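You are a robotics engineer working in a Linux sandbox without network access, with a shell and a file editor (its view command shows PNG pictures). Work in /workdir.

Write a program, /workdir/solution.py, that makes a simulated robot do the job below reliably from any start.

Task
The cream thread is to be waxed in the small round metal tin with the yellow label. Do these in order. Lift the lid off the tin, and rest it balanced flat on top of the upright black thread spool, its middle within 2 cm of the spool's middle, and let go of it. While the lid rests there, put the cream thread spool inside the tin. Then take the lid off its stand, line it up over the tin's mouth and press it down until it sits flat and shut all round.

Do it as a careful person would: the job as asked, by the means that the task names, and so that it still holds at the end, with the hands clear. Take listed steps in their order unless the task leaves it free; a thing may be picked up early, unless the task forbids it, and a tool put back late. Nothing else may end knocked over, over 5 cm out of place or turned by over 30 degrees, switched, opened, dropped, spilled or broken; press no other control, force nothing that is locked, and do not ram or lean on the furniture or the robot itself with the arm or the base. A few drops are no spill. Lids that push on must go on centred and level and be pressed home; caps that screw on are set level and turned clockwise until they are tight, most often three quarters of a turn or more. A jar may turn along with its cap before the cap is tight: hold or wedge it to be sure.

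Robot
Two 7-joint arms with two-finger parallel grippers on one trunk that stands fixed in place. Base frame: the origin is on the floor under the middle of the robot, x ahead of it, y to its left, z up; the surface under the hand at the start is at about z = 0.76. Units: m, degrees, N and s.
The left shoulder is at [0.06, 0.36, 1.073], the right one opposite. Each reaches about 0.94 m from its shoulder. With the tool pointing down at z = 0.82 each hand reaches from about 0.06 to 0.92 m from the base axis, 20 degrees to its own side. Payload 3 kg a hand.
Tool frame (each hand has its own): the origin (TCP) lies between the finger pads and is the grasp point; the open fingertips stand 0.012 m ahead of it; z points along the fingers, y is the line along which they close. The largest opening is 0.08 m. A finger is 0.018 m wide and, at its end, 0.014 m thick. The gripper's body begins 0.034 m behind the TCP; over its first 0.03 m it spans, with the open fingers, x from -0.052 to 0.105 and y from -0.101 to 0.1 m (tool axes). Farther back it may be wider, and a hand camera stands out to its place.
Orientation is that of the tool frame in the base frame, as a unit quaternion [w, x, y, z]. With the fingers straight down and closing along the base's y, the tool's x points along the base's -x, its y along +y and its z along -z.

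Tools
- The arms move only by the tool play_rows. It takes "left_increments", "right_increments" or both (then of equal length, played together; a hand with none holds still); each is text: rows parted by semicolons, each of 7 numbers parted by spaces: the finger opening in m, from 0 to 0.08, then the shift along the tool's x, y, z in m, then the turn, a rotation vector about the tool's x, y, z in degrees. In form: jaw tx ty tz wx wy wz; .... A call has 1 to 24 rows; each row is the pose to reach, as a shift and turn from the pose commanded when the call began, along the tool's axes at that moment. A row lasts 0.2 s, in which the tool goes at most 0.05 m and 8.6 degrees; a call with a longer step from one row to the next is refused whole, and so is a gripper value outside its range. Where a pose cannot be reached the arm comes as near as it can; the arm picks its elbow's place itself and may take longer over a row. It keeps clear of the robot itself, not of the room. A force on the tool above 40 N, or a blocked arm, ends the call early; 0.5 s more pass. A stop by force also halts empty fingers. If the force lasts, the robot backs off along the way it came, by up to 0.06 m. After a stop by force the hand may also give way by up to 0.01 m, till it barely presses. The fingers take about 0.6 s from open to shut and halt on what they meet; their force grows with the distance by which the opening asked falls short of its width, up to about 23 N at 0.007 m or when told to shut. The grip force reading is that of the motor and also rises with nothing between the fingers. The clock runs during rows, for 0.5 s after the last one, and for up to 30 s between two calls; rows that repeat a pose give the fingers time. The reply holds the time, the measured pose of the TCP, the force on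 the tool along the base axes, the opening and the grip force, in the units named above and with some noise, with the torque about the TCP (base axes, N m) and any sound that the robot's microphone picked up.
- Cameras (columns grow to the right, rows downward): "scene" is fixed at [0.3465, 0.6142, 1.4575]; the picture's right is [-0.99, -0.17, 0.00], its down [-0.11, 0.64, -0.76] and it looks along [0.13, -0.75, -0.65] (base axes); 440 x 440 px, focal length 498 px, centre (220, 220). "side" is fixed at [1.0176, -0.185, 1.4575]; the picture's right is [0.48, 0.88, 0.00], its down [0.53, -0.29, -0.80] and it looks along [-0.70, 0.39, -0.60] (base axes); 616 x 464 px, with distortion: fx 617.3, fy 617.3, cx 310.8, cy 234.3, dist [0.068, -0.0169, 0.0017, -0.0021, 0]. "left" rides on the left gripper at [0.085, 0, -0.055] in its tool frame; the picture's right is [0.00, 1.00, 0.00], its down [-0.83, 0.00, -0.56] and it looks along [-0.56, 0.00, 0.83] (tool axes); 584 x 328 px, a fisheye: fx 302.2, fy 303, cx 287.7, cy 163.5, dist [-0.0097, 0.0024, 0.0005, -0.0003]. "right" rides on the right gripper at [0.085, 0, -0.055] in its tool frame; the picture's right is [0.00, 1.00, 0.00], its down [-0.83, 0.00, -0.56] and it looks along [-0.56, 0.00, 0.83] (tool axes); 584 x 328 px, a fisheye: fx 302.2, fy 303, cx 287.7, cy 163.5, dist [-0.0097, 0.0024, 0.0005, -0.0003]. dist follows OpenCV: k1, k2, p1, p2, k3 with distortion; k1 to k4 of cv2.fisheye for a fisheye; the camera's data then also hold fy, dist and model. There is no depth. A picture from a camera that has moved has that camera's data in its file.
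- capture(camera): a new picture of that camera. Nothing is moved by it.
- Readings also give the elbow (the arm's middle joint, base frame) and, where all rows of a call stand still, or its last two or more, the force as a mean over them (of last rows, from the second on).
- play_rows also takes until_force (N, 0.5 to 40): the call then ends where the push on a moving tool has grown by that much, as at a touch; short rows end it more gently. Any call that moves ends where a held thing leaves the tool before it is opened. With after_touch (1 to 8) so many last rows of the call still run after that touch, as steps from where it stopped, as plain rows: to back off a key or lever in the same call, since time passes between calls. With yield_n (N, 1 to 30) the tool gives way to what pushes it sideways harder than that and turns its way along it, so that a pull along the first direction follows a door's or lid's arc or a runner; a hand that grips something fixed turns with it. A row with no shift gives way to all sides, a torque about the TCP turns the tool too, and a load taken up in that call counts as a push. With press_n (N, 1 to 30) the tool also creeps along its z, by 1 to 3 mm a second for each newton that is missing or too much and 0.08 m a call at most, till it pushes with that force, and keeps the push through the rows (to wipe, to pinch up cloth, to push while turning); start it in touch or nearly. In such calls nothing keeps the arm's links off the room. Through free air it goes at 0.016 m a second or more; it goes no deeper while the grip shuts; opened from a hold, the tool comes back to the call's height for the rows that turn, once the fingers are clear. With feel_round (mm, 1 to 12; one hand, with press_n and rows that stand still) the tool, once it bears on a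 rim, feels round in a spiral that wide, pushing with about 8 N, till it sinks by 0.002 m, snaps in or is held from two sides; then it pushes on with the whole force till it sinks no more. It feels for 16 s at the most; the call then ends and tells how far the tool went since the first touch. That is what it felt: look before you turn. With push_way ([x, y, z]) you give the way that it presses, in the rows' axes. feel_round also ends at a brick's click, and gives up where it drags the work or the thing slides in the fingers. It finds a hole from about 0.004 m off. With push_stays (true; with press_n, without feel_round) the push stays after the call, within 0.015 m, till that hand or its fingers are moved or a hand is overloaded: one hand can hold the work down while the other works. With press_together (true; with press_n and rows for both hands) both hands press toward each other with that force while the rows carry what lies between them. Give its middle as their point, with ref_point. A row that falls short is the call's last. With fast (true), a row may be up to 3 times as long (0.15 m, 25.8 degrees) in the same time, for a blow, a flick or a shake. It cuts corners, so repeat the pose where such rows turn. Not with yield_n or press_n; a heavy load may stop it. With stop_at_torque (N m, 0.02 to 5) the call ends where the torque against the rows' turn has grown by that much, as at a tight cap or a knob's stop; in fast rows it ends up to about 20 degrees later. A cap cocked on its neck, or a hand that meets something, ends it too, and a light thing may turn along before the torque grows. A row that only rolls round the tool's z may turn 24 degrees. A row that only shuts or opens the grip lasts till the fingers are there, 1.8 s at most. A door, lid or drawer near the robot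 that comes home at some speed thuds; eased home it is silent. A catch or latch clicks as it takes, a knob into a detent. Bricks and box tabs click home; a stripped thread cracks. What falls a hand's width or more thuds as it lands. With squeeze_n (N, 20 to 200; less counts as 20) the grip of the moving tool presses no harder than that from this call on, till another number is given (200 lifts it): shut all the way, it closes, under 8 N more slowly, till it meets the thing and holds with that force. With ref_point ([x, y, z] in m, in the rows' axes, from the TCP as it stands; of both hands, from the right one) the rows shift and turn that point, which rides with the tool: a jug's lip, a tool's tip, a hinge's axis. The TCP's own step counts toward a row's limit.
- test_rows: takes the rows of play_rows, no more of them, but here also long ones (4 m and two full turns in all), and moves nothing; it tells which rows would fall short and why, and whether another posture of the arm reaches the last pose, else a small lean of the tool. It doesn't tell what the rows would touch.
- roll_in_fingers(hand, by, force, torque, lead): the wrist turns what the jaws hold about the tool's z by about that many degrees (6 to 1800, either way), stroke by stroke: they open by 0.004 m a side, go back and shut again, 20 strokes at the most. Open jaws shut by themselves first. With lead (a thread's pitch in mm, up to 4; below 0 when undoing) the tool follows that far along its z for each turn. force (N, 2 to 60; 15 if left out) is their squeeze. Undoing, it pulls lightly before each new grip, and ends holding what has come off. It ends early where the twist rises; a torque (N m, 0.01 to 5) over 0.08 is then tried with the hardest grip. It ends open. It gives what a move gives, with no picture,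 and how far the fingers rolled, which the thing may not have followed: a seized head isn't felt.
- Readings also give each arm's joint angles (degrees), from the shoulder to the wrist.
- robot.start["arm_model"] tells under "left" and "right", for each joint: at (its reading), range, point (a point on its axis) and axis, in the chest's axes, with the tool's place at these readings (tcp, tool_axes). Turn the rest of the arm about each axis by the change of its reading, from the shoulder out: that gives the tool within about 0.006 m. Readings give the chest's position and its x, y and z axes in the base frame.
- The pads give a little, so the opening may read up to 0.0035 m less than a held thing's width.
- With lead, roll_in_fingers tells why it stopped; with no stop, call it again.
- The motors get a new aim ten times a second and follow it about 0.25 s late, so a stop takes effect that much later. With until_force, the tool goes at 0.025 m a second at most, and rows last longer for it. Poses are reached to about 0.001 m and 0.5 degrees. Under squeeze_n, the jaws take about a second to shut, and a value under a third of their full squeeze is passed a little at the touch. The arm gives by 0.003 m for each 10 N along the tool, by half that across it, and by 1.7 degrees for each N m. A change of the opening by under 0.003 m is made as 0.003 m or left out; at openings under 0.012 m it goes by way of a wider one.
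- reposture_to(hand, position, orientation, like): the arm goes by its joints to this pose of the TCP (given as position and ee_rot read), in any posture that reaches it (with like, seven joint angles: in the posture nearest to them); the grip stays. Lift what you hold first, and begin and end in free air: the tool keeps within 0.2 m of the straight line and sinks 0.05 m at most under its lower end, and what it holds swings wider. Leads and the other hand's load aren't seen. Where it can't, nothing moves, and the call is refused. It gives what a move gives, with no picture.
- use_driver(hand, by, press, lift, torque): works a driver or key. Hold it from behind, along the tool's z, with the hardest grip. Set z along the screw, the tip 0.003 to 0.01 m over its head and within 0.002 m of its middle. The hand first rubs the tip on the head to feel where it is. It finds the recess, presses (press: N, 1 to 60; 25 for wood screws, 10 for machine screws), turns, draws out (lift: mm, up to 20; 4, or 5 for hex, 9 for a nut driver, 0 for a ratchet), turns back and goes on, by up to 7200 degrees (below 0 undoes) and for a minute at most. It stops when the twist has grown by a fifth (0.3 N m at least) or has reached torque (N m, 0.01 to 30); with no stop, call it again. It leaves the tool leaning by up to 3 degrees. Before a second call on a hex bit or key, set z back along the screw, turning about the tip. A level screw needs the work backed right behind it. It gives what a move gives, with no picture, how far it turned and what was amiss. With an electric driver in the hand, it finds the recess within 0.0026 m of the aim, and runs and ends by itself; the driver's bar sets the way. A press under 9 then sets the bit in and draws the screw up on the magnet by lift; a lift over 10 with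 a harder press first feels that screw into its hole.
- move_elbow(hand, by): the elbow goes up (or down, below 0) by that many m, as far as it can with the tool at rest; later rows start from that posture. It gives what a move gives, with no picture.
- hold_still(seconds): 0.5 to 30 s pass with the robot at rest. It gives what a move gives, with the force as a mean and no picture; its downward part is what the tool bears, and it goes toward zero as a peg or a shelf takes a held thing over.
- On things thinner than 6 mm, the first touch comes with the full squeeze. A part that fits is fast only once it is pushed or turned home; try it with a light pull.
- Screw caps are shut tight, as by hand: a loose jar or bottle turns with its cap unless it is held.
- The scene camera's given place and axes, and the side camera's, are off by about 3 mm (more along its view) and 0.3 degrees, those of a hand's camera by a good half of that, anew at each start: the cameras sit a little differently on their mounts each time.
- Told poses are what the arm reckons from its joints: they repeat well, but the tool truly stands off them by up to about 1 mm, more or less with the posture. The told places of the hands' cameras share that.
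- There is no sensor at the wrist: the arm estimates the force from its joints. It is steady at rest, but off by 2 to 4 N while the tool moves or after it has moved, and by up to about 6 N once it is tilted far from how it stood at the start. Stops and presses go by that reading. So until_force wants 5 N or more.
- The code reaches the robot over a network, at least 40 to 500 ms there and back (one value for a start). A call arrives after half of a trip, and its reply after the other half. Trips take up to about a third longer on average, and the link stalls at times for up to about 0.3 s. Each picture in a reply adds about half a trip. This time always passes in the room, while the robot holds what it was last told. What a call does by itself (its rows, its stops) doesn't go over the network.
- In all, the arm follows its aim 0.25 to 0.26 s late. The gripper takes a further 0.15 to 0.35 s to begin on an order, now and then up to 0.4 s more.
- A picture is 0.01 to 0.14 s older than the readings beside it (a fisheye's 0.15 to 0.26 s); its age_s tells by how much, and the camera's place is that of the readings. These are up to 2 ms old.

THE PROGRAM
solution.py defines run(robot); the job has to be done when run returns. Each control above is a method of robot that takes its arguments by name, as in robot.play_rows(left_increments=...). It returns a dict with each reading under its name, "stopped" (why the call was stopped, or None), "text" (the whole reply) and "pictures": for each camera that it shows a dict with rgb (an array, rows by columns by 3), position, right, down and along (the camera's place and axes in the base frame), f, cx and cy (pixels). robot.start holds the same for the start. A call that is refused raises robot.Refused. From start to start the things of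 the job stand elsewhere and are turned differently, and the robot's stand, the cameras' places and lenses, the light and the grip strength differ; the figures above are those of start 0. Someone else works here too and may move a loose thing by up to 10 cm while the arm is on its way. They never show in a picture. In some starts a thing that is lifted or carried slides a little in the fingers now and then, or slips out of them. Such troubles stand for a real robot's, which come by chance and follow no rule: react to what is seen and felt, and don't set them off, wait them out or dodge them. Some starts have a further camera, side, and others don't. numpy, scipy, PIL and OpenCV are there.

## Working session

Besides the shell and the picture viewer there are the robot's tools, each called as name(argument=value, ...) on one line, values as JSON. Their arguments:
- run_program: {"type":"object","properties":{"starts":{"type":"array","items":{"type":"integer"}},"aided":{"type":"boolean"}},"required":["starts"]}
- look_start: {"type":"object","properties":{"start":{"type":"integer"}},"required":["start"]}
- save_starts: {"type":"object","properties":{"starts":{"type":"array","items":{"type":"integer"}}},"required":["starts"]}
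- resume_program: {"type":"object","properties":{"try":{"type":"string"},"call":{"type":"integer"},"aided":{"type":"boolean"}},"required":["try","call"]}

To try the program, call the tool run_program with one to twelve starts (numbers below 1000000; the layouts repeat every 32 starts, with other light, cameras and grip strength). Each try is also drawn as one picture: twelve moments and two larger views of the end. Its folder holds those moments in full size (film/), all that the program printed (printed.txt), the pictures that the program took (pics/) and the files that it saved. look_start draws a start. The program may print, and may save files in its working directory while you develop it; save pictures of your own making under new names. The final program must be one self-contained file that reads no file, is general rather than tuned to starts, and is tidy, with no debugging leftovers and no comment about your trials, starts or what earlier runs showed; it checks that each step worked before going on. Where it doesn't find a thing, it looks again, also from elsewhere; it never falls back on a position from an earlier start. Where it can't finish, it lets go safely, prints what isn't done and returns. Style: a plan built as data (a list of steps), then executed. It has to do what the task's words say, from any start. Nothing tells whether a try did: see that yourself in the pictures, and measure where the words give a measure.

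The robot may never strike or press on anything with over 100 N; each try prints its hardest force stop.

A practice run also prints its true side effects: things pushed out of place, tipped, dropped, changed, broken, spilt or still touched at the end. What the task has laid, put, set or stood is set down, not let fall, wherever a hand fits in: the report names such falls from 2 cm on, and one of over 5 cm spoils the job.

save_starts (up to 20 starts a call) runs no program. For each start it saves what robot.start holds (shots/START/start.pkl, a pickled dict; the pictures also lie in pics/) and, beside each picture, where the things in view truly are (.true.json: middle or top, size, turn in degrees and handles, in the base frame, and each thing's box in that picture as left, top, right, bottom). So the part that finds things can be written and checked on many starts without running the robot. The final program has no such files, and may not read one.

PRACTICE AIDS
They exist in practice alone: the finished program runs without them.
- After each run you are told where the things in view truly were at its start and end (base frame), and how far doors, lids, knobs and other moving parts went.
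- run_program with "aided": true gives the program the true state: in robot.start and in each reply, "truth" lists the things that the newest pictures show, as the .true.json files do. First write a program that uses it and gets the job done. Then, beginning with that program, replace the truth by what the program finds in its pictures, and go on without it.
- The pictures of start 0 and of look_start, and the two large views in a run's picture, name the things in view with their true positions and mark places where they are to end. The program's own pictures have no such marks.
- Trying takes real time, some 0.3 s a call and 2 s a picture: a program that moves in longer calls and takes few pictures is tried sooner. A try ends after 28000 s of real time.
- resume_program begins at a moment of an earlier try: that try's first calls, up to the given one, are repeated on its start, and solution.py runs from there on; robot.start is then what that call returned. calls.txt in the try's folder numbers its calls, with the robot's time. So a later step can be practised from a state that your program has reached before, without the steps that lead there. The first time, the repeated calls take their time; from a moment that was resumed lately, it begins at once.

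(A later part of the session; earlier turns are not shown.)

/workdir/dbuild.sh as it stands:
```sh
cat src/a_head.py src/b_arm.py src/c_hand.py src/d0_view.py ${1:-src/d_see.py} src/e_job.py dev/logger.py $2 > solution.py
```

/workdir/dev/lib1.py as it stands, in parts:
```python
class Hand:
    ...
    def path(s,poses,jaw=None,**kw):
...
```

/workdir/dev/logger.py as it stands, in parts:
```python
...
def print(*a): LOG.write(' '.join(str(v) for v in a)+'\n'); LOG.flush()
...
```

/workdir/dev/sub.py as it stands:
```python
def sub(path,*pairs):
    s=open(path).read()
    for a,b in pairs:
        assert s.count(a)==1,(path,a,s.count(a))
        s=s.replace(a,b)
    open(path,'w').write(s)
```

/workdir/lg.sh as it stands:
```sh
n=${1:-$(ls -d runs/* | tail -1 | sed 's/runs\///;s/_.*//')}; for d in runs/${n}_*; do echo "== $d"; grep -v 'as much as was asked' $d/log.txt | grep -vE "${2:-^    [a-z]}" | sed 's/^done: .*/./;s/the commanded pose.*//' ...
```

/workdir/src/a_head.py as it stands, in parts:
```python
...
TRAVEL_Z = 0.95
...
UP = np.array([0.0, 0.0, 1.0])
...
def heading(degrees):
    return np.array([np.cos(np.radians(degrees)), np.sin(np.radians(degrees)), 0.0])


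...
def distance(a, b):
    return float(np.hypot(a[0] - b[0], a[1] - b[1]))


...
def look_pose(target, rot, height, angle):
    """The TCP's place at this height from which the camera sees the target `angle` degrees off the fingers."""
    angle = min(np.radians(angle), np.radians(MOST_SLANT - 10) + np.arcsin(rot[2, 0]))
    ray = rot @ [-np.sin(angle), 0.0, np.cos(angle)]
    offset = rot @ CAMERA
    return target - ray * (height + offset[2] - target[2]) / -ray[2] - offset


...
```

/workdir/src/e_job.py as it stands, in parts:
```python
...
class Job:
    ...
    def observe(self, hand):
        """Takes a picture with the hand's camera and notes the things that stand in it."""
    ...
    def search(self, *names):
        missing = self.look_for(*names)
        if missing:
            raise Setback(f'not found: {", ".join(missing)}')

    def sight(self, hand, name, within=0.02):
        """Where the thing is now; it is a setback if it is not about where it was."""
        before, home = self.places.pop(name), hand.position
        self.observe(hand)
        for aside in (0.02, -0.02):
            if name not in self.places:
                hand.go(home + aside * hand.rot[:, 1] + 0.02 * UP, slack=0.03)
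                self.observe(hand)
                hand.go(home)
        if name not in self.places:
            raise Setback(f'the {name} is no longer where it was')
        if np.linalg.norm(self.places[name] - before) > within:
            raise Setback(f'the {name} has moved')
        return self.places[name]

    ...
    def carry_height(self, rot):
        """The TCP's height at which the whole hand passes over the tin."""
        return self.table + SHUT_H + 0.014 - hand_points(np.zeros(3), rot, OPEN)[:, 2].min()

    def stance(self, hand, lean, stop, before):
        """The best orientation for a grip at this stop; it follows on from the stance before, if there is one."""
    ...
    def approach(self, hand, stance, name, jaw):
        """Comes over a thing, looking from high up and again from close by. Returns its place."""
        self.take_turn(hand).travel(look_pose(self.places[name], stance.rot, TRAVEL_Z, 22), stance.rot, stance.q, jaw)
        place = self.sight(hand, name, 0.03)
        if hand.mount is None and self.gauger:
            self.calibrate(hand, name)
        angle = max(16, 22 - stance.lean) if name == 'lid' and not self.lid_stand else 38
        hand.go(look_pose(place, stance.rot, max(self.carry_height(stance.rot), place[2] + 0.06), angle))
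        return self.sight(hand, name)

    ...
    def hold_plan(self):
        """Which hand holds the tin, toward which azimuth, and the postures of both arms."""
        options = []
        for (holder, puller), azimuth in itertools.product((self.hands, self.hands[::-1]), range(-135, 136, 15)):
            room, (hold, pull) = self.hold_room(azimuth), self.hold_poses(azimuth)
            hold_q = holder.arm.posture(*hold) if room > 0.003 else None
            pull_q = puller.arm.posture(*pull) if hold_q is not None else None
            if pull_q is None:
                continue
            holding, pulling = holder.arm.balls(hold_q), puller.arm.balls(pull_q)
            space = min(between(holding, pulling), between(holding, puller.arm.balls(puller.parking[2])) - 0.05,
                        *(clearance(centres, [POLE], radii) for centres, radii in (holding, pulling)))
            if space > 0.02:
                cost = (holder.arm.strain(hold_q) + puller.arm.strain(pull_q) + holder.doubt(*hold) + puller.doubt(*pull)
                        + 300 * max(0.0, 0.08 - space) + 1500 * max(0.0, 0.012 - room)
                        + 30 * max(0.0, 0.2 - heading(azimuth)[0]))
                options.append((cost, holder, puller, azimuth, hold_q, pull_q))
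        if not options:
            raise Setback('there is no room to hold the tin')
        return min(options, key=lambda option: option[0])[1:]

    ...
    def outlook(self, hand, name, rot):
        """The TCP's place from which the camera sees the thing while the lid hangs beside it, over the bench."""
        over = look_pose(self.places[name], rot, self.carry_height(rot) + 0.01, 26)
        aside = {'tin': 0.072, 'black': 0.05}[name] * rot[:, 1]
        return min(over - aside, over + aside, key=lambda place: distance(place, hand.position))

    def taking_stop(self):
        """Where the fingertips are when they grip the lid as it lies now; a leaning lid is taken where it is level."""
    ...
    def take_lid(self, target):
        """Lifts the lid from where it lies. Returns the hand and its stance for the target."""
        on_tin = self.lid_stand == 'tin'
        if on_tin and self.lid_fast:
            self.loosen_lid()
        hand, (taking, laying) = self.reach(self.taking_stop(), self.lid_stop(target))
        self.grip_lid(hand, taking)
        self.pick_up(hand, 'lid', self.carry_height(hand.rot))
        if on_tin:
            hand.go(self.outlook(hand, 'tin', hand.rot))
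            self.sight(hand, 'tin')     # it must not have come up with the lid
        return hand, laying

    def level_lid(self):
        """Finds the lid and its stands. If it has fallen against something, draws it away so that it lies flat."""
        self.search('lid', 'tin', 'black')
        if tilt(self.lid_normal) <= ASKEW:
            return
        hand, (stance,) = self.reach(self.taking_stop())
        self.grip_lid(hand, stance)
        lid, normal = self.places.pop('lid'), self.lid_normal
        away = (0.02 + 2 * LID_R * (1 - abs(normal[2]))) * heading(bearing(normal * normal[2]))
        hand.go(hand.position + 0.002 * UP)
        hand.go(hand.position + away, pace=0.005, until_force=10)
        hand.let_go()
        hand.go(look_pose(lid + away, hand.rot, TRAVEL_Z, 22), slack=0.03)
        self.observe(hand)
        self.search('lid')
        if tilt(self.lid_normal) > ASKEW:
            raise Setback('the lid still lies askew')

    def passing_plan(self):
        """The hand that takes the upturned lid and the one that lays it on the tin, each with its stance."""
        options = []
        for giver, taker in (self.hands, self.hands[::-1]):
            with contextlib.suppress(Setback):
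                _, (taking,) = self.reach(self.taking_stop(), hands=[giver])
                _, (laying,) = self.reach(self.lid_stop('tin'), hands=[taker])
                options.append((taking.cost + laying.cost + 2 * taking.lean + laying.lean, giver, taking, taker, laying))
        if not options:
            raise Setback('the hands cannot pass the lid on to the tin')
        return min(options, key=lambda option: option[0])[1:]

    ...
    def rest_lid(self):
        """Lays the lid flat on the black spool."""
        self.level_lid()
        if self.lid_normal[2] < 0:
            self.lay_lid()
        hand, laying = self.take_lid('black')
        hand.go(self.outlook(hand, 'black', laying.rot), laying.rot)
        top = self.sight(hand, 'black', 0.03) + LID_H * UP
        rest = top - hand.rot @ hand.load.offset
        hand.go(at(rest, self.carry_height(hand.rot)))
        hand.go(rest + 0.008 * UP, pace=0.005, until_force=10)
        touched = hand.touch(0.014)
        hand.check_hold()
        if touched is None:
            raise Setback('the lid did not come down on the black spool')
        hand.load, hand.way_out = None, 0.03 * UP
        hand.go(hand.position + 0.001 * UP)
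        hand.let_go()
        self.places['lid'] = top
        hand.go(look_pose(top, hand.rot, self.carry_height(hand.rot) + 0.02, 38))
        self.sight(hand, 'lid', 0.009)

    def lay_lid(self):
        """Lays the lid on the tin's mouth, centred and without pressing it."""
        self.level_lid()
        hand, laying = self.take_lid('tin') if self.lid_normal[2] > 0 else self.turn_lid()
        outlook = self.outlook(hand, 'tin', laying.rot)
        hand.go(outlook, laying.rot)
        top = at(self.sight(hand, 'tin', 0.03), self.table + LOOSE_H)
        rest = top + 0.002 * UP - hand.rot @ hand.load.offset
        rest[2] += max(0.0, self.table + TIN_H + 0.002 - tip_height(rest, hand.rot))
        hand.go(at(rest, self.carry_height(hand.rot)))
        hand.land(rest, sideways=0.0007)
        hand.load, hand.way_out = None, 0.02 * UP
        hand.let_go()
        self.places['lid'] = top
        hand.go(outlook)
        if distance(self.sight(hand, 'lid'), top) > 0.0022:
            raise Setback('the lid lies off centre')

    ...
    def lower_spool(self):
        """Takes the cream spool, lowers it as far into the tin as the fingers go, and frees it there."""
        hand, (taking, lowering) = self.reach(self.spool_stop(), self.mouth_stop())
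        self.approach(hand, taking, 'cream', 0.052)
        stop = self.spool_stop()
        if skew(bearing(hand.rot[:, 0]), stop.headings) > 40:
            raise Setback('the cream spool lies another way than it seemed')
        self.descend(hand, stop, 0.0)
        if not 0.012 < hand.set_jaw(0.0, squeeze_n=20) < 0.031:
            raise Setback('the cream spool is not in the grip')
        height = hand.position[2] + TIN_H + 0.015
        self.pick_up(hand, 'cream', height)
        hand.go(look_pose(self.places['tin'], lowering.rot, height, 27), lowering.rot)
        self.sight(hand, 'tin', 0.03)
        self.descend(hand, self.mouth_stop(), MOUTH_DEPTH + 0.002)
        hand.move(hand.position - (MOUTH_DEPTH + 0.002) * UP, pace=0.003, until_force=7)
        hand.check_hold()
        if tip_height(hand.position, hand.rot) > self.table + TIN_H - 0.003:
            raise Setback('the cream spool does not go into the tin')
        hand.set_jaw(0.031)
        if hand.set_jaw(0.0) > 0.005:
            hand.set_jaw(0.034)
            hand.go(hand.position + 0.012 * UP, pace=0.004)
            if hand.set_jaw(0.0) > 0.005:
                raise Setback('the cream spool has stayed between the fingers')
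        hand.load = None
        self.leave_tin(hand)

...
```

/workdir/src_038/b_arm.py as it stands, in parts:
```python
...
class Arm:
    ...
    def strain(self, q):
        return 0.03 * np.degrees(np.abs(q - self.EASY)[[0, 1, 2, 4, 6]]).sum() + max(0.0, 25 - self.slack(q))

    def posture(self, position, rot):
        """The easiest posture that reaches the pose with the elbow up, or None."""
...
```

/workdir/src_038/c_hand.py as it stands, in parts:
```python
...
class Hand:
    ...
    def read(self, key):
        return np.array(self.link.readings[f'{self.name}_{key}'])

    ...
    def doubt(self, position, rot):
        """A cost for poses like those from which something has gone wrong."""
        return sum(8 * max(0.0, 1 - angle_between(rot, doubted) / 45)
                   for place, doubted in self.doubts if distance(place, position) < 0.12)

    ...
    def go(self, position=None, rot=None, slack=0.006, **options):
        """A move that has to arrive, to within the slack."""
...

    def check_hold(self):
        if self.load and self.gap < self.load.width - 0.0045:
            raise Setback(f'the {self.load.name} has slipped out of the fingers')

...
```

```bash
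cd /workdir && sh lg.sh 039 | cut -c1-700; for s in 83 97; do echo "#### $s"; sed -n '/done: pull/,$p' runs/039_start$s/log.txt | grep -v look_for | cut -c1-150 | head -60; done
```

```text
== runs/039_start100
. . . . STOP stopped in row 3 (left hand): the held thing left the tool; lay the lid on the tin: the lid has slipped out of the fingers STOP stopped (left hand): the held thing left the tool; THUD travel lay the lid on the tin: the lid has slipped out of the fingers lay the lid on the tin: not found: lid lay the lid on the tin: not found: lid lay the lid on the tin: not found: lid lay the lid on the tin: not found: lid lay the lid on the tin: not found: lid lay the lid on the tin: not found: lid not done: lay the lid on the tin; press the lid shut; take the hands away 

== runs/039_start101
. . . . . . . 

== runs/039_start102
. . . . . . . 

== runs/039_start79
. . rest the lid on the black spool: the left hand fell short of its place . . STOP stopped in row 9 (left hand): the held thing left the tool; THUD move lay the lid on the tin: the lid has slipped out of the fingers . . . 

== runs/039_start80
. . . . . . . 

== runs/039_start81
. . . . . . . 

== runs/039_start82
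. . . put the cream spool in the tin: the cream spool is not in the grip put the cream spool in the tin: the cream is no longer where it was . . . . 

== runs/039_start83
. . rest the lid on the black spool: the left hand fell short of its place rest the lid on the black spool: the left hand fell short of its place rest the lid on the black spool: the left hand fell short of its place rest the lid on the black spool: the left hand fell short of its place rest the lid on the black spool: the left hand fell short of its place rest the lid on the black spool: the left hand fell short of its place STOP stopped in row 2 (left hand): the held thing left the tool; rest the lid on the black spool: the lid has slipped out of the fingers rest the lid on the black spool: neither hand can reach there not done: rest the lid on the black spool; put the cream spool in the t

== runs/039_start96
. . . . . . . 

== runs/039_start97
. . STOP stopped in row 3 (left hand): the held thing left the tool; rest the lid on the black spool: the lid has slipped out of the fingers rest the lid on the black spool: the tin has moved rest the lid on the black spool: the tin has moved rest the lid on the black spool: the tin has moved rest the lid on the black spool: the tin has moved STOP stopped in row 3 (left hand): the held thing left the tool; rest the lid on the black spool: reposture_to was refused: it found no way there; nothing moved rest the lid on the black spool: the tin has moved STOP stopped in row 3 (left hand): the held thing left the tool; rest the lid on the black spool: the lid has slipped out of the fingers not do

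== runs/039_start98
. . . . . . . 

== runs/039_start99
. . . put the cream spool in the tin: the cream spool is not in the grip put the cream spool in the tin: the cream is no longer where it was . . . . 

#### 83
done: pull the lid loose
    reach ('left', [((0, 14), 6), ((0, 14), 16)], 't=126')
    sight l lid [ 0.7038 -0.0802  0.8361] err [ 0.8 -0.2]
    calibrate [ 0.0007  0.0003 -0.0015 -0.0005  0.0006  0.0004]
    sight l lid [ 0.7038 -0.079   0.8361] err [0.8 1. ]
    set_jaw ((0.0,), 0.0698, ['pop'])
    held: grip [5.1956 0.     7.7925] seen [3.2519 0.4577 9.4517] true (array([ 5. , -0.2,  7.4]), 0)
    sight l tin [ 0.7037 -0.078   0.8305] err [0.7 2. ]
rest the lid on the black spool: the left hand fell short of its place
    touch None
    set_jaw ((0.08,), 0.0799, ['pop'])
    reach ('left', [((-45, 14), 7), ((0, 14), 18)], 't=192')
    sight l lid [ 0.7056 -0.0784  0.8361] err [0.6 0.6]
    sight l lid [ 0.7051 -0.0777  0.8361] err [0.1 1.3]
    set_jaw ((0.0,), 0.0691, ['pop'])
    held: grip [ 5.5257 -0.      7.7102] seen [3.3184 0.835  9.6985] true (array([ 5.1, -0.7,  7.1]), 0)
    sight l tin [ 0.7058 -0.0776  0.8305] err [-0.2  0.4]
rest the lid on the black spool: the left hand fell short of its place
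    touch None
    set_jaw ((0.08,), 0.0799, ['pop'])
    reach ('left', [((45, 14), 11), ((0, 14), 19)], 't=235')
    sight l lid [ 0.7056 -0.0778  0.8361] err [0.6 1.2]
    sight l lid [ 0.7052 -0.0779  0.8361] err [0.2 1.1]
    set_jaw ((0.0,), 0.0691, ['pop'])
    held: grip [ 5.2962 -0.      8.1797] seen [3.2274 0.2358 9.98  ] true (array([ 5.7, -0.6,  8. ]), 0)
    sight l tin [ 0.7049 -0.0766  0.8305] err [-0.1  1.4]
rest the lid on the black spool: the left hand fell short of its place
    touch None
    set_jaw ((0.08,), 0.0799, ['pop'])
    reach ('left', [((-90, 14), 11), ((0, 14), 21)], 't=282')
    sight l lid [ 0.7055 -0.0784  0.8361] err [0.5 0.6]
    sight l lid [ 0.7056 -0.0775  0.8361] err [0.6 1.5]
    set_jaw ((0.0,), 0.0691, ['pop'])
rest the lid on the black spool: the left hand fell short of its place
    touch None
    set_jaw ((0.08,), 0.0799, ['pop'])
    reach ('left', [((0, 14), 14), ((0, 14), 18)], 't=326')
    sight l lid [ 0.7062 -0.0784  0.8361] err [0.2 0.6]
    sight l lid [ 0.7061 -0.0786  0.8361] err [0.1 0.4]
    set_jaw ((0.0,), 0.0691, ['pop'])
    held: grip [ 5.2493 -0.      7.8822] seen [3.2196 0.5451 9.485 ] true (array([ 4.7, -0.5,  7. ]), 0)
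    sight l tin [ 0.7061 -0.079   0.8305] err [ 0.1 -0. ]
rest the lid on the black spool: the left hand fell short of its place
    touch None
    set_jaw ((0.08,), 0.0799, ['pop'])
    reach ('left', [((60, 14), 23), ((0, 14), 19)], 't=370')
    sight l lid [ 0.7065 -0.0786  0.8361] err [0.5 0.4]
    sight l lid [ 0.7063 -0.0786  0.8361] err [0.3 0.4]
    set_jaw ((0.0,), 0.0698, ['pop'])
rest the lid on the black spool: the left hand fell short of its place
    touch None
    set_jaw ((0.08,), 0.0799, ['pop'])
    reach ('left', [((-45, 25), 13), ((0, 25), 7)], 't=405')
    sight l lid [ 0.7059 -0.0789  0.8361] err [-0.1  1.1]
    sight l lid [ 0.706  -0.0787  0.8361] err [-0.   1.3]
    set_jaw ((0.0,), 0.0688, ['pop'])
    STOP stopped in row 2 (left hand): the held thing left the tool; the commanded pose is now the 
rest the lid on the black spool: the lid has slipped out of the fingers
rest the lid on the black spool: neither hand can reach there
not done: rest the lid on the black spool; put the cream spool in the tin; lay the lid on the tin; press the lid shut; take the hands away
#### 97
done: pull the lid loose
    reach ('left', [((0, 0), 6), ((0, 0), 15)], 't=123')
    sight l lid [ 0.379  -0.2101  0.8363] err [-1.   0.9]
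    sight l lid [ 0.3793 -0.2103  0.8363] err [-0.7  0.7]
    set_jaw ((0.0,), 0.069, ['pop'])
    STOP stopped in row 3 (left hand): the held thing left the tool; the commanded pose is now the 
rest the lid on the black spool: the lid has slipped out of the fingers
    reach ('left', [((-45, 0), 8), ((0, 0), 18)], 't=154')
    sight l lid [ 0.3914 -0.2327  0.8363] err [-1.6  1.3]
    sight l lid [ 0.391  -0.2325  0.8363] err [-2.   1.5]
    set_jaw ((0.0,), 0.0687, ['pop'])
    held: grip [ 0.7357 -0.      6.9536] seen [-1.9444 -0.385   9.4553] true (array([-1.7,  0.1,  8.1]), 0)
rest the lid on the black spool: the tin has moved
    touch None
    set_jaw ((0.08,), 0.0797, ['pop'])
    reach ('left', [((45, 0), 14), ((0, 0), 18)], 't=195')
    sight l lid [ 0.3907 -0.2342  0.8363] err [-1.3 -0.2]
    sight l lid [ 0.3904 -0.2347  0.8363] err [-1.6 -0.7]
    set_jaw ((0.0,), 0.0687, ['pop'])
    held: grip [0.4531 0.     6.7536] seen [-2.3196  0.6365  8.9145] true (array([-1.5, -0.1,  8.6]), 0)
rest the lid on the black spool: the tin has moved
    touch None
    set_jaw ((0.08,), 0.0797, ['pop'])
    reach ('left', [((-90, 0), 11), ((0, 0), 19)], 't=240')
    sight l lid [ 0.3907 -0.2324  0.8363] err [-1.3  1.6]
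    sight l lid [ 0.3909 -0.2322  0.8363] err [-1.1  1.8]
    set_jaw ((0.0,), 0.0687, ['pop'])
    held: grip [ 0.5289 -0.      6.9536] seen [-2.3723 -0.4082  9.6561] true (array([-0.9, -0.2,  8.9]), 0)
rest the lid on the black spool: the tin has moved
    touch None
    set_jaw ((0.08,), 0.0797, ['pop'])
    reach ('left', [((90, 0), 17), ((75, 0), 23)], 't=284')
    sight l lid [ 0.3909 -0.2345  0.8363] err [-1.1 -0.5]
    sight l lid [ 0.3907 -0.2349  0.8363] err [-1.3 -0.9]
    set_jaw ((0.0,), 0.0687, ['pop'])
    held: grip [-0.6264 -0.      6.8536] seen [-1.9895  0.7972  8.7244] true (array([-1.4, -0.4,  8.7]), 0)
rest the lid on the black spool: the tin has moved
    STOP stopped in row 3 (left hand): the held thing left the tool; the commanded pose is now the 
    touch None
rest the lid on the black spool: reposture_to was refused: it found no way there; nothing moved
    reach ('left', [((0, 0), 14), ((0, 0), 16)], 't=327')
    sight l lid [ 0.3885 -0.2337  0.8363] err [-1.5  0.3]
    sight l lid [ 0.3881 -0.2338  0.8363] err [-1.9  0.2]
    set_jaw ((0.0,), 0.0687, ['pop'])
    held: grip [0.0506 0.     6.9536] seen [-2.6876  0.1833  9.5053] true (array([-2.2, -0.8,  8.3]), 0)
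rest the lid on the black spool: the tin has moved
    touch None
    set_jaw ((0.08,), 0.0797, ['pop'])
    reach ('left', [((-135, 0), 15), ((-45, 0), 22)], 't=369')
    sight l lid [ 0.3902 -0.2333  0.8363] err [-0.8  0.7]
    sight l lid [ 0.3906 -0.2328  0.8363] err [-0.4  1.2]
    set_jaw ((0.0,), 0.0687, ['pop'])
    STOP stopped in row 3 (left hand): the held thing left the tool; the commanded pose is now the 
rest the lid on the black spool: the lid has slipped out of the fingers
not done: rest the lid on the black spool; put the cream spool in the tin; lay the lid on the tin; press the lid shut; take the hands away
```

```bash
cd /workdir && sed -n '/done: pull/,$p' runs/039_start100/log.txt | grep -v look_for | cut -c1-150 | head -90
```

```text
done: pull the lid loose
    reach ('left', [((0, 0), 4), ((0, 0), 4)], 't=110')
    sight l lid [0.4401 0.0092 0.8366] err [ 0.1 -0.8]
    sight l lid [0.44   0.0092 0.8366] err [-0.  -0.8]
    set_jaw ((0.0,), 0.0697, ['pop'])
    held: grip [-0.2818 -0.      7.0537] seen [-0.6282 -0.6144  7.6401] true (array([-0.3, -0.5,  6.4]), 0)
    sight l tin [0.4398 0.0083 0.831 ] err [-0.2 -1.7]
    held: grip [-0.6282 -0.6144  7.6401] seen [-0.2399 -0.1401  7.1256] true (array([-0.3, -0. ,  6.8]), 0)
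    sight l black [0.6541 0.166  0.803 ] err [ 0.1 -1. ]
    touch 0.802
    set_jaw ((0.08,), 0.0798, ['pop'])
    sight l lid [0.6547 0.1662 0.8065] err [-0.3 -0.8]
done: rest the lid on the black spool
    reach ('left', [((0, 0), 6), ((0, 0), 5)], 't=146')
    sight l cream [ 0.5622 -0.1326  0.803 ] err [ 0.2 -0.6]
    sight l cream [ 0.5623 -0.1324  0.803 ] err [ 0.3 -0.4]
    set_jaw ((0.0,), 0.0271, ['pop'])
    sight l tin [0.4397 0.0091 0.831 ] err [-0.3 -0.9]
    set_jaw ((0.031,), 0.0311, ['pop'])
    set_jaw ((0.0,), 0.0, ['pop'])
done: put the cream spool in the tin
    reach ('left', [((0, 0), 4), ((0, 0), 5)], 't=177')
    sight l lid [0.6549 0.1661 0.8065] err [-0.1 -0.9]
    sight l lid [0.6549 0.1661 0.8065] err [-0.1 -0.9]
    set_jaw ((0.0,), 0.069, ['pop'])
    held: grip [-0.1357  0.      4.3537] seen [-0.8343 -0.046   9.4244] true (array([0.2, 0.2, 8.9]), 0)
    sight l tin [0.44  0.01  0.831] err [-0.  0.]
    STOP stopped in row 3 (left hand): the held thing left the tool; the commanded pose is now the 
lay the lid on the tin: the lid has slipped out of the fingers
    reach ('left', [((15, 0), 7)], 't=212')
    reach ('right', [((0, 0), 5)], 't=212')
    reach ('right', [((15, 0), 8)], 't=212')
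    reach ('left', [((0, 0), 4)], 't=212')
    sight l lid [0.5003 0.0995 0.7635] err [ 0.3 -0.5]
    sight l lid [0.5003 0.0997 0.7635] err [ 0.3 -0.3]
    touch 0.7607
    set_jaw ((0.0,), 0.0695, ['pop'])
    STOP stopped (left hand): the held thing left the tool; the commanded pose is now the measured 
    THUD travel
lay the lid on the tin: the lid has slipped out of the fingers
lay the lid on the tin: not found: lid
lay the lid on the tin: not found: lid
lay the lid on the tin: not found: lid
lay the lid on the tin: not found: lid
lay the lid on the tin: not found: lid
lay the lid on the tin: not found: lid
not done: lay the lid on the tin; press the lid shut; take the hands away
```

```bash
cd /workdir && awk '$1>150 && $1<200' runs/039_start83/trace.txt | cut -c1-170; echo; awk '$1>300 && $1<322' runs/039_start83/trace.txt | cut -c1-170; echo;  awk '$1>410' runs/039_start83/trace.txt | cut -c1-170; echo 79; grep -n "fell short" -B4 runs/039_start79/log.txt; awk '{split($0,a,"miss \\["); split(a[2],b,"\\]"); n=split(b[1],c," "); if (c[1]^2+c[2]^2+c[3]^2>25 && $NF!="STOP") print}' runs/039_start79/trace.txt | cut -c1-170
```

```text
152.8 l calibrate/approach [ 0.7038 -0.0802  0.8906] miss [-0.4 -1.3 -1.3] 0.5 q [ 45.  49. -13.  77.   2.  44.  37.] F [-3.  0. -3.] gap 0.0799 
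153.9 l approach/grip_lid [ 0.6808 -0.0802  0.8961] miss [-0.6 -1.3 -0.4] 0.4 q [ 47.  44. -13.  84.   1.  41.  38.] F [-0. -1. -2.] gap 0.0799 
156.5 l descend/grip_lid [ 0.7071 -0.079   0.8961] miss [-0.7 -1.  -0.5] 0.3 q [ 44.  48. -12.  76.   1.  45.  36.] F [-2. -0. -1.] gap 0.0799 
158.8 l descend/grip_lid [ 0.7071 -0.079   0.8569] miss [-0.1 -0.8 -0.9] 0.3 q [ 44.  52. -12.  76.   2.  42.  37.] F [-1.  0. -1.] gap 0.0799 
159.9 l land/grip_lid [ 0.7071 -0.079   0.8489] miss [-0.1 -0.8 -0.4] 0.3 q [ 44.  53. -12.  75.   2.  41.  37.] F [-1. -0. -1.] gap 0.0799 
160.8 l land/grip_lid [ 0.7071 -0.079   0.8449] miss [-0.3 -0.8 -0.7] 0.3 q [ 44.  53. -12.  75.   2.  41.  37.] F [-2. -1. -2.] gap 0.0799 
161.7 l land/grip_lid [ 0.7073 -0.0785  0.8493] miss [-0.3 -1.3 -0.7] 0.3 q [ 44.  53. -12.  76.   2.  41.  37.] F [-1. -1. -3.] gap 0.0799 
162.6 l land/grip_lid [ 0.7073 -0.0785  0.8453] miss [-0.5 -1.2 -0.3] 0.3 q [ 44.  53. -12.  75.   2.  41.  37.] F [-1.  0. -1.] gap 0.0799 
164.9 l set_jaw/grip_lid [ 0.7073 -0.0785  0.8453] miss [-0.3 -0.7 -0.4] 0.3 q [ 44.  53. -12.  75.   2.  41.  37.] F [-1.  0. -2.] gap 0.0698 
165.8 l pick_up/take_lid [ 0.7073 -0.0785  0.8627] miss [-0.3 -0.8 -1.5] 0.2 q [ 44.  52. -12.  76.   1.  42.  37.] F [-2. -0. -2.] gap 0.0698 
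167.7 l take_lid/rest_lid [ 0.7367 -0.007   0.8727] miss [-0.6 -0.7 -1.4] 0.4 q [ 38.  48. -11.  82.   2.  39.  30.] F [-1.  1. -2.] gap 0.0691 
171.2 l rest_lid [0.8545 0.0327 0.8727] miss [-10.1  -3.5  -0.3] 0.4 q [ 26.  80. -10.  22.   4.  66.  24.] F [-3. -1. -0.] gap 0.0691 
175.0 l let_go/let_go [0.8444 0.0292 0.8724] miss [ 0.2  0.4 -0.5] 0.0 q [ 26.  80. -10.  22.   4.  65.  24.] F [-2. -0. -1.] gap 0.0691 
177.0 l let_go/let_go [ 0.7073 -0.0785  0.8724] miss [ 0.8 -0.1 -0.8] 0.4 q [ 43.  51. -11.  76.  -0.  43.  38.] F [-2. -0. -2.] gap 0.0691 
177.9 l let_go/let_go [ 0.7073 -0.0785  0.8573] miss [ 0.4 -0.  -0.3] 0.3 q [ 43.  52. -11.  75.  -0.  42.  38.] F [-2.  0. -2.] gap 0.0691 
179.9 l touch/let_go [ 0.7073 -0.0785  0.8463] miss [ 0.5 -0.1 -0.9] 0.3 q [ 43.  53. -11.  75.  -0.  41.  38.] F [-1. -0. -1.] gap 0.0691 
181.8 l set_jaw/let_go [ 0.7073 -0.0785  0.8463] miss [ 0.6 -0.1 -1. ] 0.3 q [ 43.  53. -11.  75.  -0.  41.  38.] F [-1. -0. -0.] gap 0.0799 
183.1 l rise/travel [ 0.7073 -0.0785  0.95  ] miss [ 0.2 -0.5 -1.2] 0.3 q [ 43.  44. -11.  75.  -1.  50.  37.] F [-2. -2. -3.] gap 0.0799 
185.9 l travel/look_for [ 0.7073 -0.0785  1.    ] miss [-0.2  0.7  0.5] 0.4 q [ 34.  41.   2.  72. -11.  56.  41.] F [-1. -0. -2.] gap 0.0551 
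190.4 l travel/look_for [ 0.5909 -0.0785  1.    ] miss [-0.1  0.3  0.8] 0.5 q [ 39.  23.   2. 101. -14.  47.  50.] F [-1.  1. -0.] gap 0.0000 
196.8 l travel/approach [ 0.6971 -0.0706  0.95  ] miss [0.4 0.1 0. ] 0.1 q [ 30.  40.   5.  82.  -0.  44. -12.] F [-3.  0. -1.] gap 0.0799 
199.8 l approach/grip_lid [ 0.6893 -0.0621  0.8961] miss [0.9 0.4 0.4] 0.2 q [ 29.  42.   5.  87.  -1.  37. -12.] F [-1. -2. -2.] gap 0.0799 

300.1 l land/grip_lid [ 0.7056 -0.0808  0.8449] miss [ 0.6  0.6 -0. ] 0.0 q [ 25.  55.  11.  70.   4.  48. -62.] F [-0.  1. -1.] gap 0.0799 
302.2 l set_jaw/grip_lid [ 0.7056 -0.0808  0.8449] miss [ 0.5  0.6 -0. ] 0.0 q [ 25.  55.  11.  70.   4.  48. -62.] F [-0.  1. -1.] gap 0.0691 
303.1 l pick_up/take_lid [ 0.7056 -0.0808  0.8627] miss [0.6 0.9 0.1] 0.0 q [ 25.  54.  11.  71.   4.  49. -62.] F [-0.  1. -3.] gap 0.0691 
304.7 l take_lid/rest_lid [ 0.7776 -0.1103  0.8727] miss [-23.4  10.3  -3.3] 0.0 q [ 29.  78.  10.  24.   3.  71. -61.] F [-2. -1. -2.] gap 0.0691 
308.4 l let_go/let_go [ 0.7542 -0.1     0.8694] miss [0.  0.  0.1] 0.0 q [ 29.  78.  10.  24.   3.  71. -61.] F [-2. -1. -2.] gap 0.0691 
310.7 l let_go/let_go [ 0.7056 -0.0808  0.8694] miss [ 0.2 -0.7  0.2] 0.0 q [ 24.  53.  12.  70.   4.  50. -61.] F [-1.  0. -1.] gap 0.0691 
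312.3 l let_go/let_go [ 0.7056 -0.0808  0.8569] miss [ 0.  -0.5 -0. ] 0.0 q [ 24.  54.  12.  70.   3.  49. -61.] F [-1.  1. -2.] gap 0.0691 
314.2 l touch/let_go [ 0.7056 -0.0808  0.8459] miss [ 0.  -0.1 -0.2] 0.0 q [ 24.  55.  12.  70.   3.  48. -62.] F [-0.  1. -1.] gap 0.0691 
315.9 l set_jaw/let_go [ 0.7056 -0.0808  0.8459] miss [ 0.  -0.1 -0.1] 0.0 q [ 24.  55.  12.  70.   3.  48. -62.] F [-0.  1. -1.] gap 0.0799 
317.2 l rise/travel [ 0.7056 -0.0808  0.95  ] miss [-0.4 -0.1 -1.1] 0.1 q [ 24.  47.  12.  69.   3.  57. -60.] F [-2.  0. -2.] gap 0.0799 
319.8 l travel/look_for [ 0.7056 -0.0808  1.    ] miss [0.5 0.1 0. ] 0.1 q [ 24.  44.  13.  66.   3.  63. -59.] F [-1.  1. -2.] gap 0.0562 

411.4 l travel/approach [ 0.6804 -0.0533  0.95  ] miss [ 0.3 -0.3 -0.2] 0.1 q [ 28.  32.   6.  99.   5.  24. -17.] F [-0. -0. -2.] gap 0.0799 
414.6 l approach/grip_lid [ 0.7075 -0.0805  0.8961] miss [ 0.3 -0.5 -0.6] 0.0 q [ 30.  44.   5.  88.   4.  23. -16.] F [-2. -1. -2.] gap 0.0799 
417.2 l descend/grip_lid [ 0.7069 -0.0797  0.8961] miss [ 0.2 -0.2  0. ] 0.1 q [ 30.  44.   5.  89.   4.  23. -16.] F [-2. -1. -2.] gap 0.0799 
419.5 l descend/grip_lid [ 0.7069 -0.0797  0.8578] miss [ 0.1 -0.4  0.1] 0.1 q [ 30.  48.   5.  88.   4.  20. -16.] F [-1.  0.  0.] gap 0.0799 
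420.4 l land/grip_lid [ 0.7069 -0.0797  0.8498] miss [-0.1 -0.2 -0.7] 0.0 q [ 30.  49.   5.  88.   4.  19. -16.] F [-1. -1. -1.] gap 0.0799 
421.3 l land/grip_lid [ 0.7069 -0.0797  0.8458] miss [-0.  -0.5 -0.5] 0.0 q [ 30.  49.   5.  88.   4.  19. -16.] F [-2. -1. -2.] gap 0.0799 
422.3 l land/grip_lid [ 0.707  -0.0793  0.85  ] miss [-0.1 -0.5 -1.1] 0.0 q [ 30.  49.   5.  88.   4.  19. -16.] F [-1. -2. -3.] gap 0.0799 
423.2 l land/grip_lid [ 0.707  -0.0793  0.846 ] miss [ 0.  -0.9  0.1] 0.0 q [ 30.  49.   5.  88.   4.  19. -16.] F [-2. -2. -1.] gap 0.0799 
425.5 l set_jaw/grip_lid [ 0.707  -0.0793  0.846 ] miss [ 0.3  0.  -0. ] 0.0 q [ 30.  49.   5.  88.   4.  19. -16.] F [-2. -2. -3.] gap 0.0688 
426.5 l pick_up/take_lid [ 0.707  -0.0793  0.8636] miss [ 0.   0.  -0.4] 0.0 q [ 29.  47.   5.  88.   4.  20. -16.] F [-1. -0. -2.] gap 0.0688 
427.9 l take_lid/rest_lid [ 0.778  -0.0489  0.8736] miss [-0.1  0.3 -0.6] 0.0 q [ 24.  55.   7.  72.   4.  30. -21.] F [-2.  1. -2.] gap 0.0594 STOP
432.1 l rise/travel [ 0.7779 -0.0486  0.95  ] miss [0.3 0.2 0.8] 0.0 q [ 24.  48.   7.  73.   4.  36. -20.] F [-1. -0. -1.] gap 0.0000 
434.2 l travel/look_for [ 0.7779 -0.0486  1.    ] miss [-0.1 -0.2  0. ] 0.0 q [ 26.  44.   3.  71.   7.  41. -21.] F [-1. -1. -3.] gap 0.0000 
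439.0 l travel/look_for [0.7009 0.0283 1.    ] miss [ 0.3 -0.8 -0.1] 0.6 q [ 14.  25.  14. 103.   6.  29. -24.] F [-2. -0. -1.] gap 0.0000 
79
26-    sight l lid [ 0.6569 -0.1774  0.8364] err [-3.1  0.6]
27-    calibrate [ 0.0001  0.0021  0.0008 -0.0015 -0.0002  0.0003]
28-    sight l lid [ 0.6601 -0.1773  0.8364] err [0.1 0.7]
29-    set_jaw ((0.0,), 0.0691, ['pop'])
30:rest the lid on the black spool: the left hand fell short of its place
155.9 l take_lid/rest_lid [ 0.6929 -0.2493  0.873 ] miss [-15.6  36.7  -5.2] 0.3 q [ 48.  75. -12.  31.   2.  64.  46.] F [-2.  2.  1.] gap 0.0691 
343.4 r press_lid [ 0.6606 -0.1755  0.8371] miss [ 0.3 -0.5  9.7] 0.5 q [ 16.  31.   1. 110.  -1.  39.  17.] F [-2. -0. 16.] gap 0.0000 
```

```bash
cd /workdir && awk '$1>300 && $1<335' runs/039_start97/trace.txt | cut -c1-170; awk '$2>312 && $2<330' runs/039_start97/calls.txt; echo; sed -n '/done: rest/,/done: put/p' runs/039_start82/log.txt | cut -c1-140;  sed -n '/done: rest/,/done: put/p' runs/039_start99/log.txt | cut -c1-140
```

```text
300.2 l descend/grip_lid [ 0.3907 -0.2349  0.8553] miss [-0.3 -0.8 -0.8] 0.2 q [  16.   58.   57.   92.  -54.   61. -180.] F [ 1. -0. -0.] gap 0.0797 
301.1 l land/grip_lid [ 0.3907 -0.2349  0.8473] miss [-0.1 -0.6 -0.8] 0.2 q [  17.   58.   56.   92.  -54.   61. -180.] F [-0. -0. -2.] gap 0.0797 
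302.0 l land/grip_lid [ 0.3907 -0.2349  0.8433] miss [-0.3 -0.7  0.1] 0.2 q [  17.   58.   56.   92.  -54.   60. -180.] F [ 0. -1. -0.] gap 0.0797 
304.1 l set_jaw/grip_lid [ 0.3907 -0.2349  0.8433] miss [-0.2 -0.6 -0.1] 0.2 q [  17.   58.   56.   92.  -54.   60. -180.] F [ 0. -1. -0.] gap 0.0687 
305.0 l pick_up/take_lid [ 0.3907 -0.2349  0.8611] miss [-0.1  0.1 -0.6] 0.2 q [  16.   57.   57.   93.  -53.   62. -181.] F [ 0. -0. -2.] gap 0.0687 
306.3 l take_lid/rest_lid [ 0.4627 -0.1964  0.8711] miss [-0.2 -0.2 -0.4] 0.5 q [  10.   57.   58.   91.  -53.   63. -188.] F [2. 1. 0.] gap 0.0687 
311.7 l let_go/let_go [ 0.4627 -0.1964  0.8711] miss [-0.1  0.  -0.4] 0.5 q [  10.   57.   58.   91.  -53.   63. -188.] F [ 2.  1. -0.] gap 0.0687 
313.2 l let_go/let_go [ 0.3907 -0.2349  0.8711] miss [-1.2  0.4 -0.2] 0.0 q [  15.   56.   58.   93.  -53.   62. -180.] F [ 1.  2. -1.] gap 0.0567 STOP
314.1 l let_go/let_go [ 0.3895 -0.2345  0.8553] miss [ 0.1 -0.5 -0. ] 0.0 q [  16.   57.   57.   93.  -54.   61. -180.] F [ 1.  3. -1.] gap 0.0283 
316.1 l touch/let_go [ 0.3895 -0.2345  0.8443] miss [-0.1 -0.2  2.2] 0.0 q [  16.   58.   56.   93.  -54.   60. -180.] F [ 1.  3. -1.] gap 0.0000 STOP
317.2 l touch/let_go [ 0.3895 -0.2345  0.8443] miss [-0.1 -0.2  2.1] 0.0 q [  17.   58.   56.   93.  -54.   60. -180.] F [1. 4. 3.] gap 0.0000 
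318.7 l rise/travel [ 0.3895 -0.2345  0.95  ] miss [-0.4 -0.1  0.4] 0.0 q [  13.   50.   63.   92.  -47.   68. -183.] F [ 1.  1. -0.] gap 0.0000 
320.6 l travel/look_for [ 0.3895 -0.2345  1.    ] miss [-1.3 -0.7  0. ] 0.0 q [  11.   50.   69.   90.  -48.   74. -183.] F [ 0.  0. -1.] gap 0.0000 
334.2 l travel/approach [ 0.4063 -0.235   0.95  ] miss [-0.1  0.6 -0.1] 0.4 q [57. 31.  3. 93. -2. 56. 61.] F [ 1.  2. -2.] gap 0.0799 
226 313.2 s play_rows
227 314.1 s play_rows
228 316.1 s play_rows
229 317.2 s play_rows
230 318.7 s play_rows
231 319.7 s reposture_to
232 320.6 s play_rows
233 321.8 s hold_still
234 322.0 s capture
235 327.1 s reposture_to

done: rest the lid on the black spool
    look_for (('tin', 'black', 'lid'), [])
    look_for (('cream',), [])
    reach ('left', [((-30, 0), 15), ((0, 0), 6)], 't=145')
    sight l cream [0.3947 0.0012 0.8029] err [ 0.7 -0.8]
    sight l cream [0.3946 0.0014 0.8029] err [ 0.6 -0.6]
    set_jaw ((0.0,), 0.0, ['pop'])
put the cream spool in the tin: the cream spool is not in the grip
    look_for (('tin', 'black', 'lid'), [])
    look_for (('cream',), [])
    reach ('right', [((-30, 0), 16), ((0, 0), 13)], 't=162')
put the cream spool in the tin: the cream is no longer where it was
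    look_for (('tin', 'black', 'lid'), [])
    look_for (('cream',), [])
    reach ('left', [((15, 0), 26), ((15, 0), 12)], 't=188')
    sight l cream [0.3364 0.0319 0.8029] err [ 0.4 -0.1]
    sight l cream [0.3363 0.0316 0.8029] err [ 0.3 -0.4]
    set_jaw ((0.0,), 0.0266, ['pop'])
    sight l tin [ 0.4216 -0.071   0.8309] err [ 0.6 -0. ]
    set_jaw ((0.031,), 0.0297, ['pop'])
    set_jaw ((0.0,), 0.0, ['pop'])
done: put the cream spool in the tin
done: rest the lid on the black spool
    look_for (('tin', 'black', 'lid'), [])
    look_for (('cream',), [])
    reach ('left', [((0, 0), 6), ((0, 0), 6)], 't=149')
    sight l cream [ 0.4683 -0.1496  0.803 ] err [0.3 0.4]
    sight l cream [ 0.4685 -0.1495  0.803 ] err [0.5 0.5]
    set_jaw ((0.0,), 0.0, ['pop'])
put the cream spool in the tin: the cream spool is not in the grip
    look_for (('tin', 'black', 'lid'), [])
    look_for (('cream',), [])
    reach ('left', [((-45, 0), 8), ((0, 0), 8)], 't=167')
put the cream spool in the tin: the cream is no longer where it was
    look_for (('tin', 'black', 'lid'), [])
    look_for (('cream',), [])
    reach ('left', [((-90, 0), 10), ((0, 0), 10)], 't=188')
    sight l cream [ 0.426  -0.1125  0.803 ] err [0.  0.5]
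    sight l cream [ 0.4257 -0.1129  0.803 ] err [-0.3  0.1]
    set_jaw ((0.0,), 0.0269, ['pop'])
    sight l tin [ 0.3723 -0.0293  0.831 ] err [0.3 0.7]
    set_jaw ((0.031,), 0.0311, ['pop'])
    set_jaw ((0.0,), 0.0, ['pop'])
done: put the cream spool in the tin
```

```bash
cd /workdir && python - <<'E'
exec(open('dev/sub.py').read())
sub('src/c_hand.py',("""    def check_hold(self):
""","""    def go_near(self, position, rot=None):
        \"\"\"A move to a place to look from, which need not be met exactly.\"\"\"
        self.go(position, rot, slack=0.05)

    def check_hold(self):
"""))
sub('src/e_job.py',
("""                hand.go(home + aside * hand.rot[:, 1] + 0.02 * UP, slack=0.03)
                self.observe(hand)
                hand.go(home)
""","""                hand.go_near(home + aside * hand.rot[:, 1] + 0.02 * UP)
                self.observe(hand)
                hand.go_near(home)
"""),
("""        hand.go(look_pose(place, stance.rot, max(self.carry_height(stance.rot), place[2] + 0.06), angle))
""","""        hand.go_near(look_pose(place, stance.rot, max(self.carry_height(stance.rot), place[2] + 0.06), angle))
"""),
("""        return min(over - aside, over + aside, key=lambda place: distance(place, hand.position))
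""","""        return min(over - aside, over + aside,
                   key=lambda place: (hand.arm.posture(place, rot) is None, distance(place, hand.position)))
"""),
("""            hand.go(self.outlook(hand, 'tin', hand.rot))
            self.sight(hand, 'tin')     # it must not have come up with the lid
""","""            hand.go_near(self.outlook(hand, 'tin', hand.rot))
            self.sight(hand, 'tin', np.inf)     # it must not have come up with the lid
"""),
("""        hand.go(look_pose(lid + away, hand.rot, TRAVEL_Z, 22), slack=0.03)
""","""        hand.go_near(look_pose(lid + away, hand.rot, TRAVEL_Z, 22))
"""),
("""        hand.go(self.outlook(hand, 'black', laying.rot), laying.rot)
""","""        hand.go_near(self.outlook(hand, 'black', laying.rot), laying.rot)
"""),
("""        hand.go(look_pose(top, hand.rot, self.carry_height(hand.rot) + 0.02, 38))
""","""        hand.go_near(look_pose(top, hand.rot, self.carry_height(hand.rot) + 0.02, 38))
"""),
("""        hand.go(outlook, laying.rot)
""","""        hand.go_near(outlook, laying.rot)
"""),
("""        hand.go(outlook)
""","""        hand.go_near(outlook)
"""),
("""        hand.go(look_pose(self.places['tin'], lowering.rot, height, 27), lowering.rot)
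""","""        hand.go_near(look_pose(self.places['tin'], lowering.rot, height, 27), lowering.rot)
"""),
("""                cost = (holder.arm.strain(hold_q) + puller.arm.strain(pull_q) + holder.doubt(*hold) + puller.doubt(*pull)
                        + 300 * max(0.0, 0.08 - space) + 1500 * max(0.0, 0.012 - room)
                        + 30 * max(0.0, 0.2 - heading(azimuth)[0]))
""","""                cost = (holder.arm.strain(hold_q) + puller.arm.strain(pull_q)
                        + holder.doubt(*hold) + puller.doubt(*pull) + 30 * max(0.0, 0.2 - heading(azimuth)[0])
                        + 300 * max(0.0, 0.08 - space) + 1500 * max(0.0, 0.012 - room))
"""),
("""                options.append((taking.cost + laying.cost + 2 * taking.lean + laying.lean, giver, taking, taker, laying))
""","""                cost = taking.cost + laying.cost + 2 * taking.lean + laying.lean
                options.append((cost, giver, taking, taker, laying))
"""))
E
python - <<'E'
import json,glob,re,os
import numpy as np
# which things does the mover move, and how do slips distribute over natural runs
for d in sorted(glob.glob('/workdir/runs/03[1469]_*')):
    if not os.path.exists(d+'/log.txt'): continue
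    L=open(d+'/log.txt').read()
    sl=re.findall(r'^(\w+).*(lid|cream) has slipped',L,re.M); mv=re.findall(r'the (\w+) (?:has moved|is no longer|spool is not in)',L)
    if sl or mv: print(os.path.basename(d),'slips',sl,'moved',mv)
E
```

```text
031_start10 slips [('rest', 'lid'), ('rest', 'lid'), ('rest', 'lid')] moved []
031_start19 slips [] moved ['cream', 'cream', 'cream', 'cream', 'cream', 'cream']
031_start7 slips [('rest', 'lid')] moved []
034_start37 slips [('lay', 'lid')] moved []
034_start38 slips [('rest', 'lid')] moved []
036_start64 slips [] moved ['cream']
036_start73 slips [] moved ['cream', 'cream']
036_start74 slips [] moved ['cream']
039_start100 slips [('lay', 'lid'), ('lay', 'lid')] moved []
039_start79 slips [('lay', 'lid')] moved []
039_start82 slips [] moved ['cream', 'cream']
039_start83 slips [('rest', 'lid')] moved []
039_start97 slips [('rest', 'lid'), ('rest', 'lid')] moved ['tin', 'tin', 'tin', 'tin', 'tin']
039_start99 slips [] moved ['cream', 'cream']
```

```bash
cd /workdir && python - <<'E'
import json,glob,re,os
import numpy as np
for d in sorted(glob.glob('/workdir/runs/03[1469]_*')):
    if not os.path.exists(d+'/log.txt'): continue
    o=[]; base=None; big=False
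    for l in open(d+'/log.txt'):
        if 'reach (' in l: base=None
        m=re.search(r'held: grip \[(.*?)\].*true \(array\(\[(.*?)\]\), (\d+)',l)
        if m:
            g=np.array(m[1].split(),float); t=np.array(m[2].split(','),float)
            if base is None: base=g; o.append('|%.0f:'%(12-g[2]))
            dd=t-base; o.append('(%.0f,%.0f,t%s)'%(dd[0],dd[2],m[3])); big|=np.hypot(dd[0],dd[2])>2.6
        if 'has slipped' in l: o.append('LOST'); big=True
    if big: print(os.path.basename(d),*o)
E
```

```text
031_start10 LOST LOST LOST |5: (-0,4,t0) |5: (-0,4,t0) |5: (-2,1,t0)
031_start7 |4: (-1,-0,t0) LOST |5: (-2,-0,t0) |5: (-1,-0,t0)
034_start37 |4: (1,1,t0) (1,0,t0) LOST
034_start38 |4: (0,1,t0) LOST
034_start44 |4: (3,-0,t0) (2,0,t0) |5: (2,-1,t0)
039_start100 |5: (-0,-1,t0) (-0,-0,t0) |8: (0,5,t0) LOST LOST
039_start79 |4: (-4,2,t0) (-3,2,t0) LOST |3: (1,-1,t0)
039_start83 |4: (-0,-0,t0) |4: (-0,-1,t0) |4: (0,-0,t0) |4: (-1,-1,t0) LOST
039_start97 LOST |5: (-2,1,t0) |5: (-2,2,t0) |5: (-1,2,t0) |5: (-1,2,t0) |5: (-2,1,t0) LOST
```

```bash
cd /workdir && python - <<'E'
import json,glob,re,os
import numpy as np
for d in sorted(glob.glob('/workdir/runs/03[1-9]_*'),key=lambda d:int(d.split('start')[1])):
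    if not os.path.exists(d+'/rec.jsonl'): continue
    o=[];big=False
    for l in open(d+'/rec.jsonl'):
        r=json.loads(l)
        k=r.get('carry')
        if k in r['truth']:
            c=np.array(r['truth'][k]['centre']); R=np.array(r['rot']); p=np.array(r['pos'])
            tip=p[2]+0.012*R[2,2]-0.009*abs(R[2,0])
            top=c[2]+(0.0215 if k=='cream' else 0.002)
            dep=(top-tip)*1000
            o.append('%s%.0f@%.0f'%(k[0],dep,r['t'])); big|= (dep<6.5 if k=='cream' else dep<2.6)
    L=open(d+'/log.txt').read(); n=L.count('has slipped')-L.count('DROPPED')
    if big or n>0: print(os.path.basename(d),'lost',n,*o)
E
```

```text
037_start0 lost 1 l5@147 l3@214 l4@245 l4@248 c9@281 l8@312
038_start4 lost 2 l5@131 l5@135 c9@211 l5@314 l4@391
031_start7 lost 1 l5@171 l5@214 c8@256 l5@297
037_start7 lost 1 l5@165 l5@169 c9@241 l3@381
035_start10 lost 1 l5@251 c8@298
031_start10 lost 3 l1@554 c8@599 l2@650 l4@719
031_start12 lost 0 l5@155 c6@189 l5@226
037_start13 lost 2 l5@147 l7@237 l5@281 l6@286 c9@322 l4@358 l4@397 l4@482
032_start19 lost 1 l4@141 c26@200 l5@240
033_start34 lost 0 l2@203 c8@241 l5@276
033_start36 lost 0 l5@154 c5@192
035_start37 lost 1 l6@189 c26@287 l7@326
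034_start37 lost 1 l4@162 l4@166 c8@207
035_start38 lost 0 l5@140 l5@184 c7@235 l2@271
034_start38 lost 1 l4@124
033_start43 lost 1 l6@135 l4@197 c22@313 l5@354
036_start76 lost 0 l6@177 l6@181 c4@219 l7@254
039_start79 lost 1 l4@198 l4@202 c9@240 l4@317
039_start83 lost 1 l5@169 l6@212 l5@257 l6@347
039_start97 lost 2 l4@175 l3@219 l3@264 l3@308 l4@350
039_start100 lost 2 l6@129 l5@132 c9@165 l3@197
```

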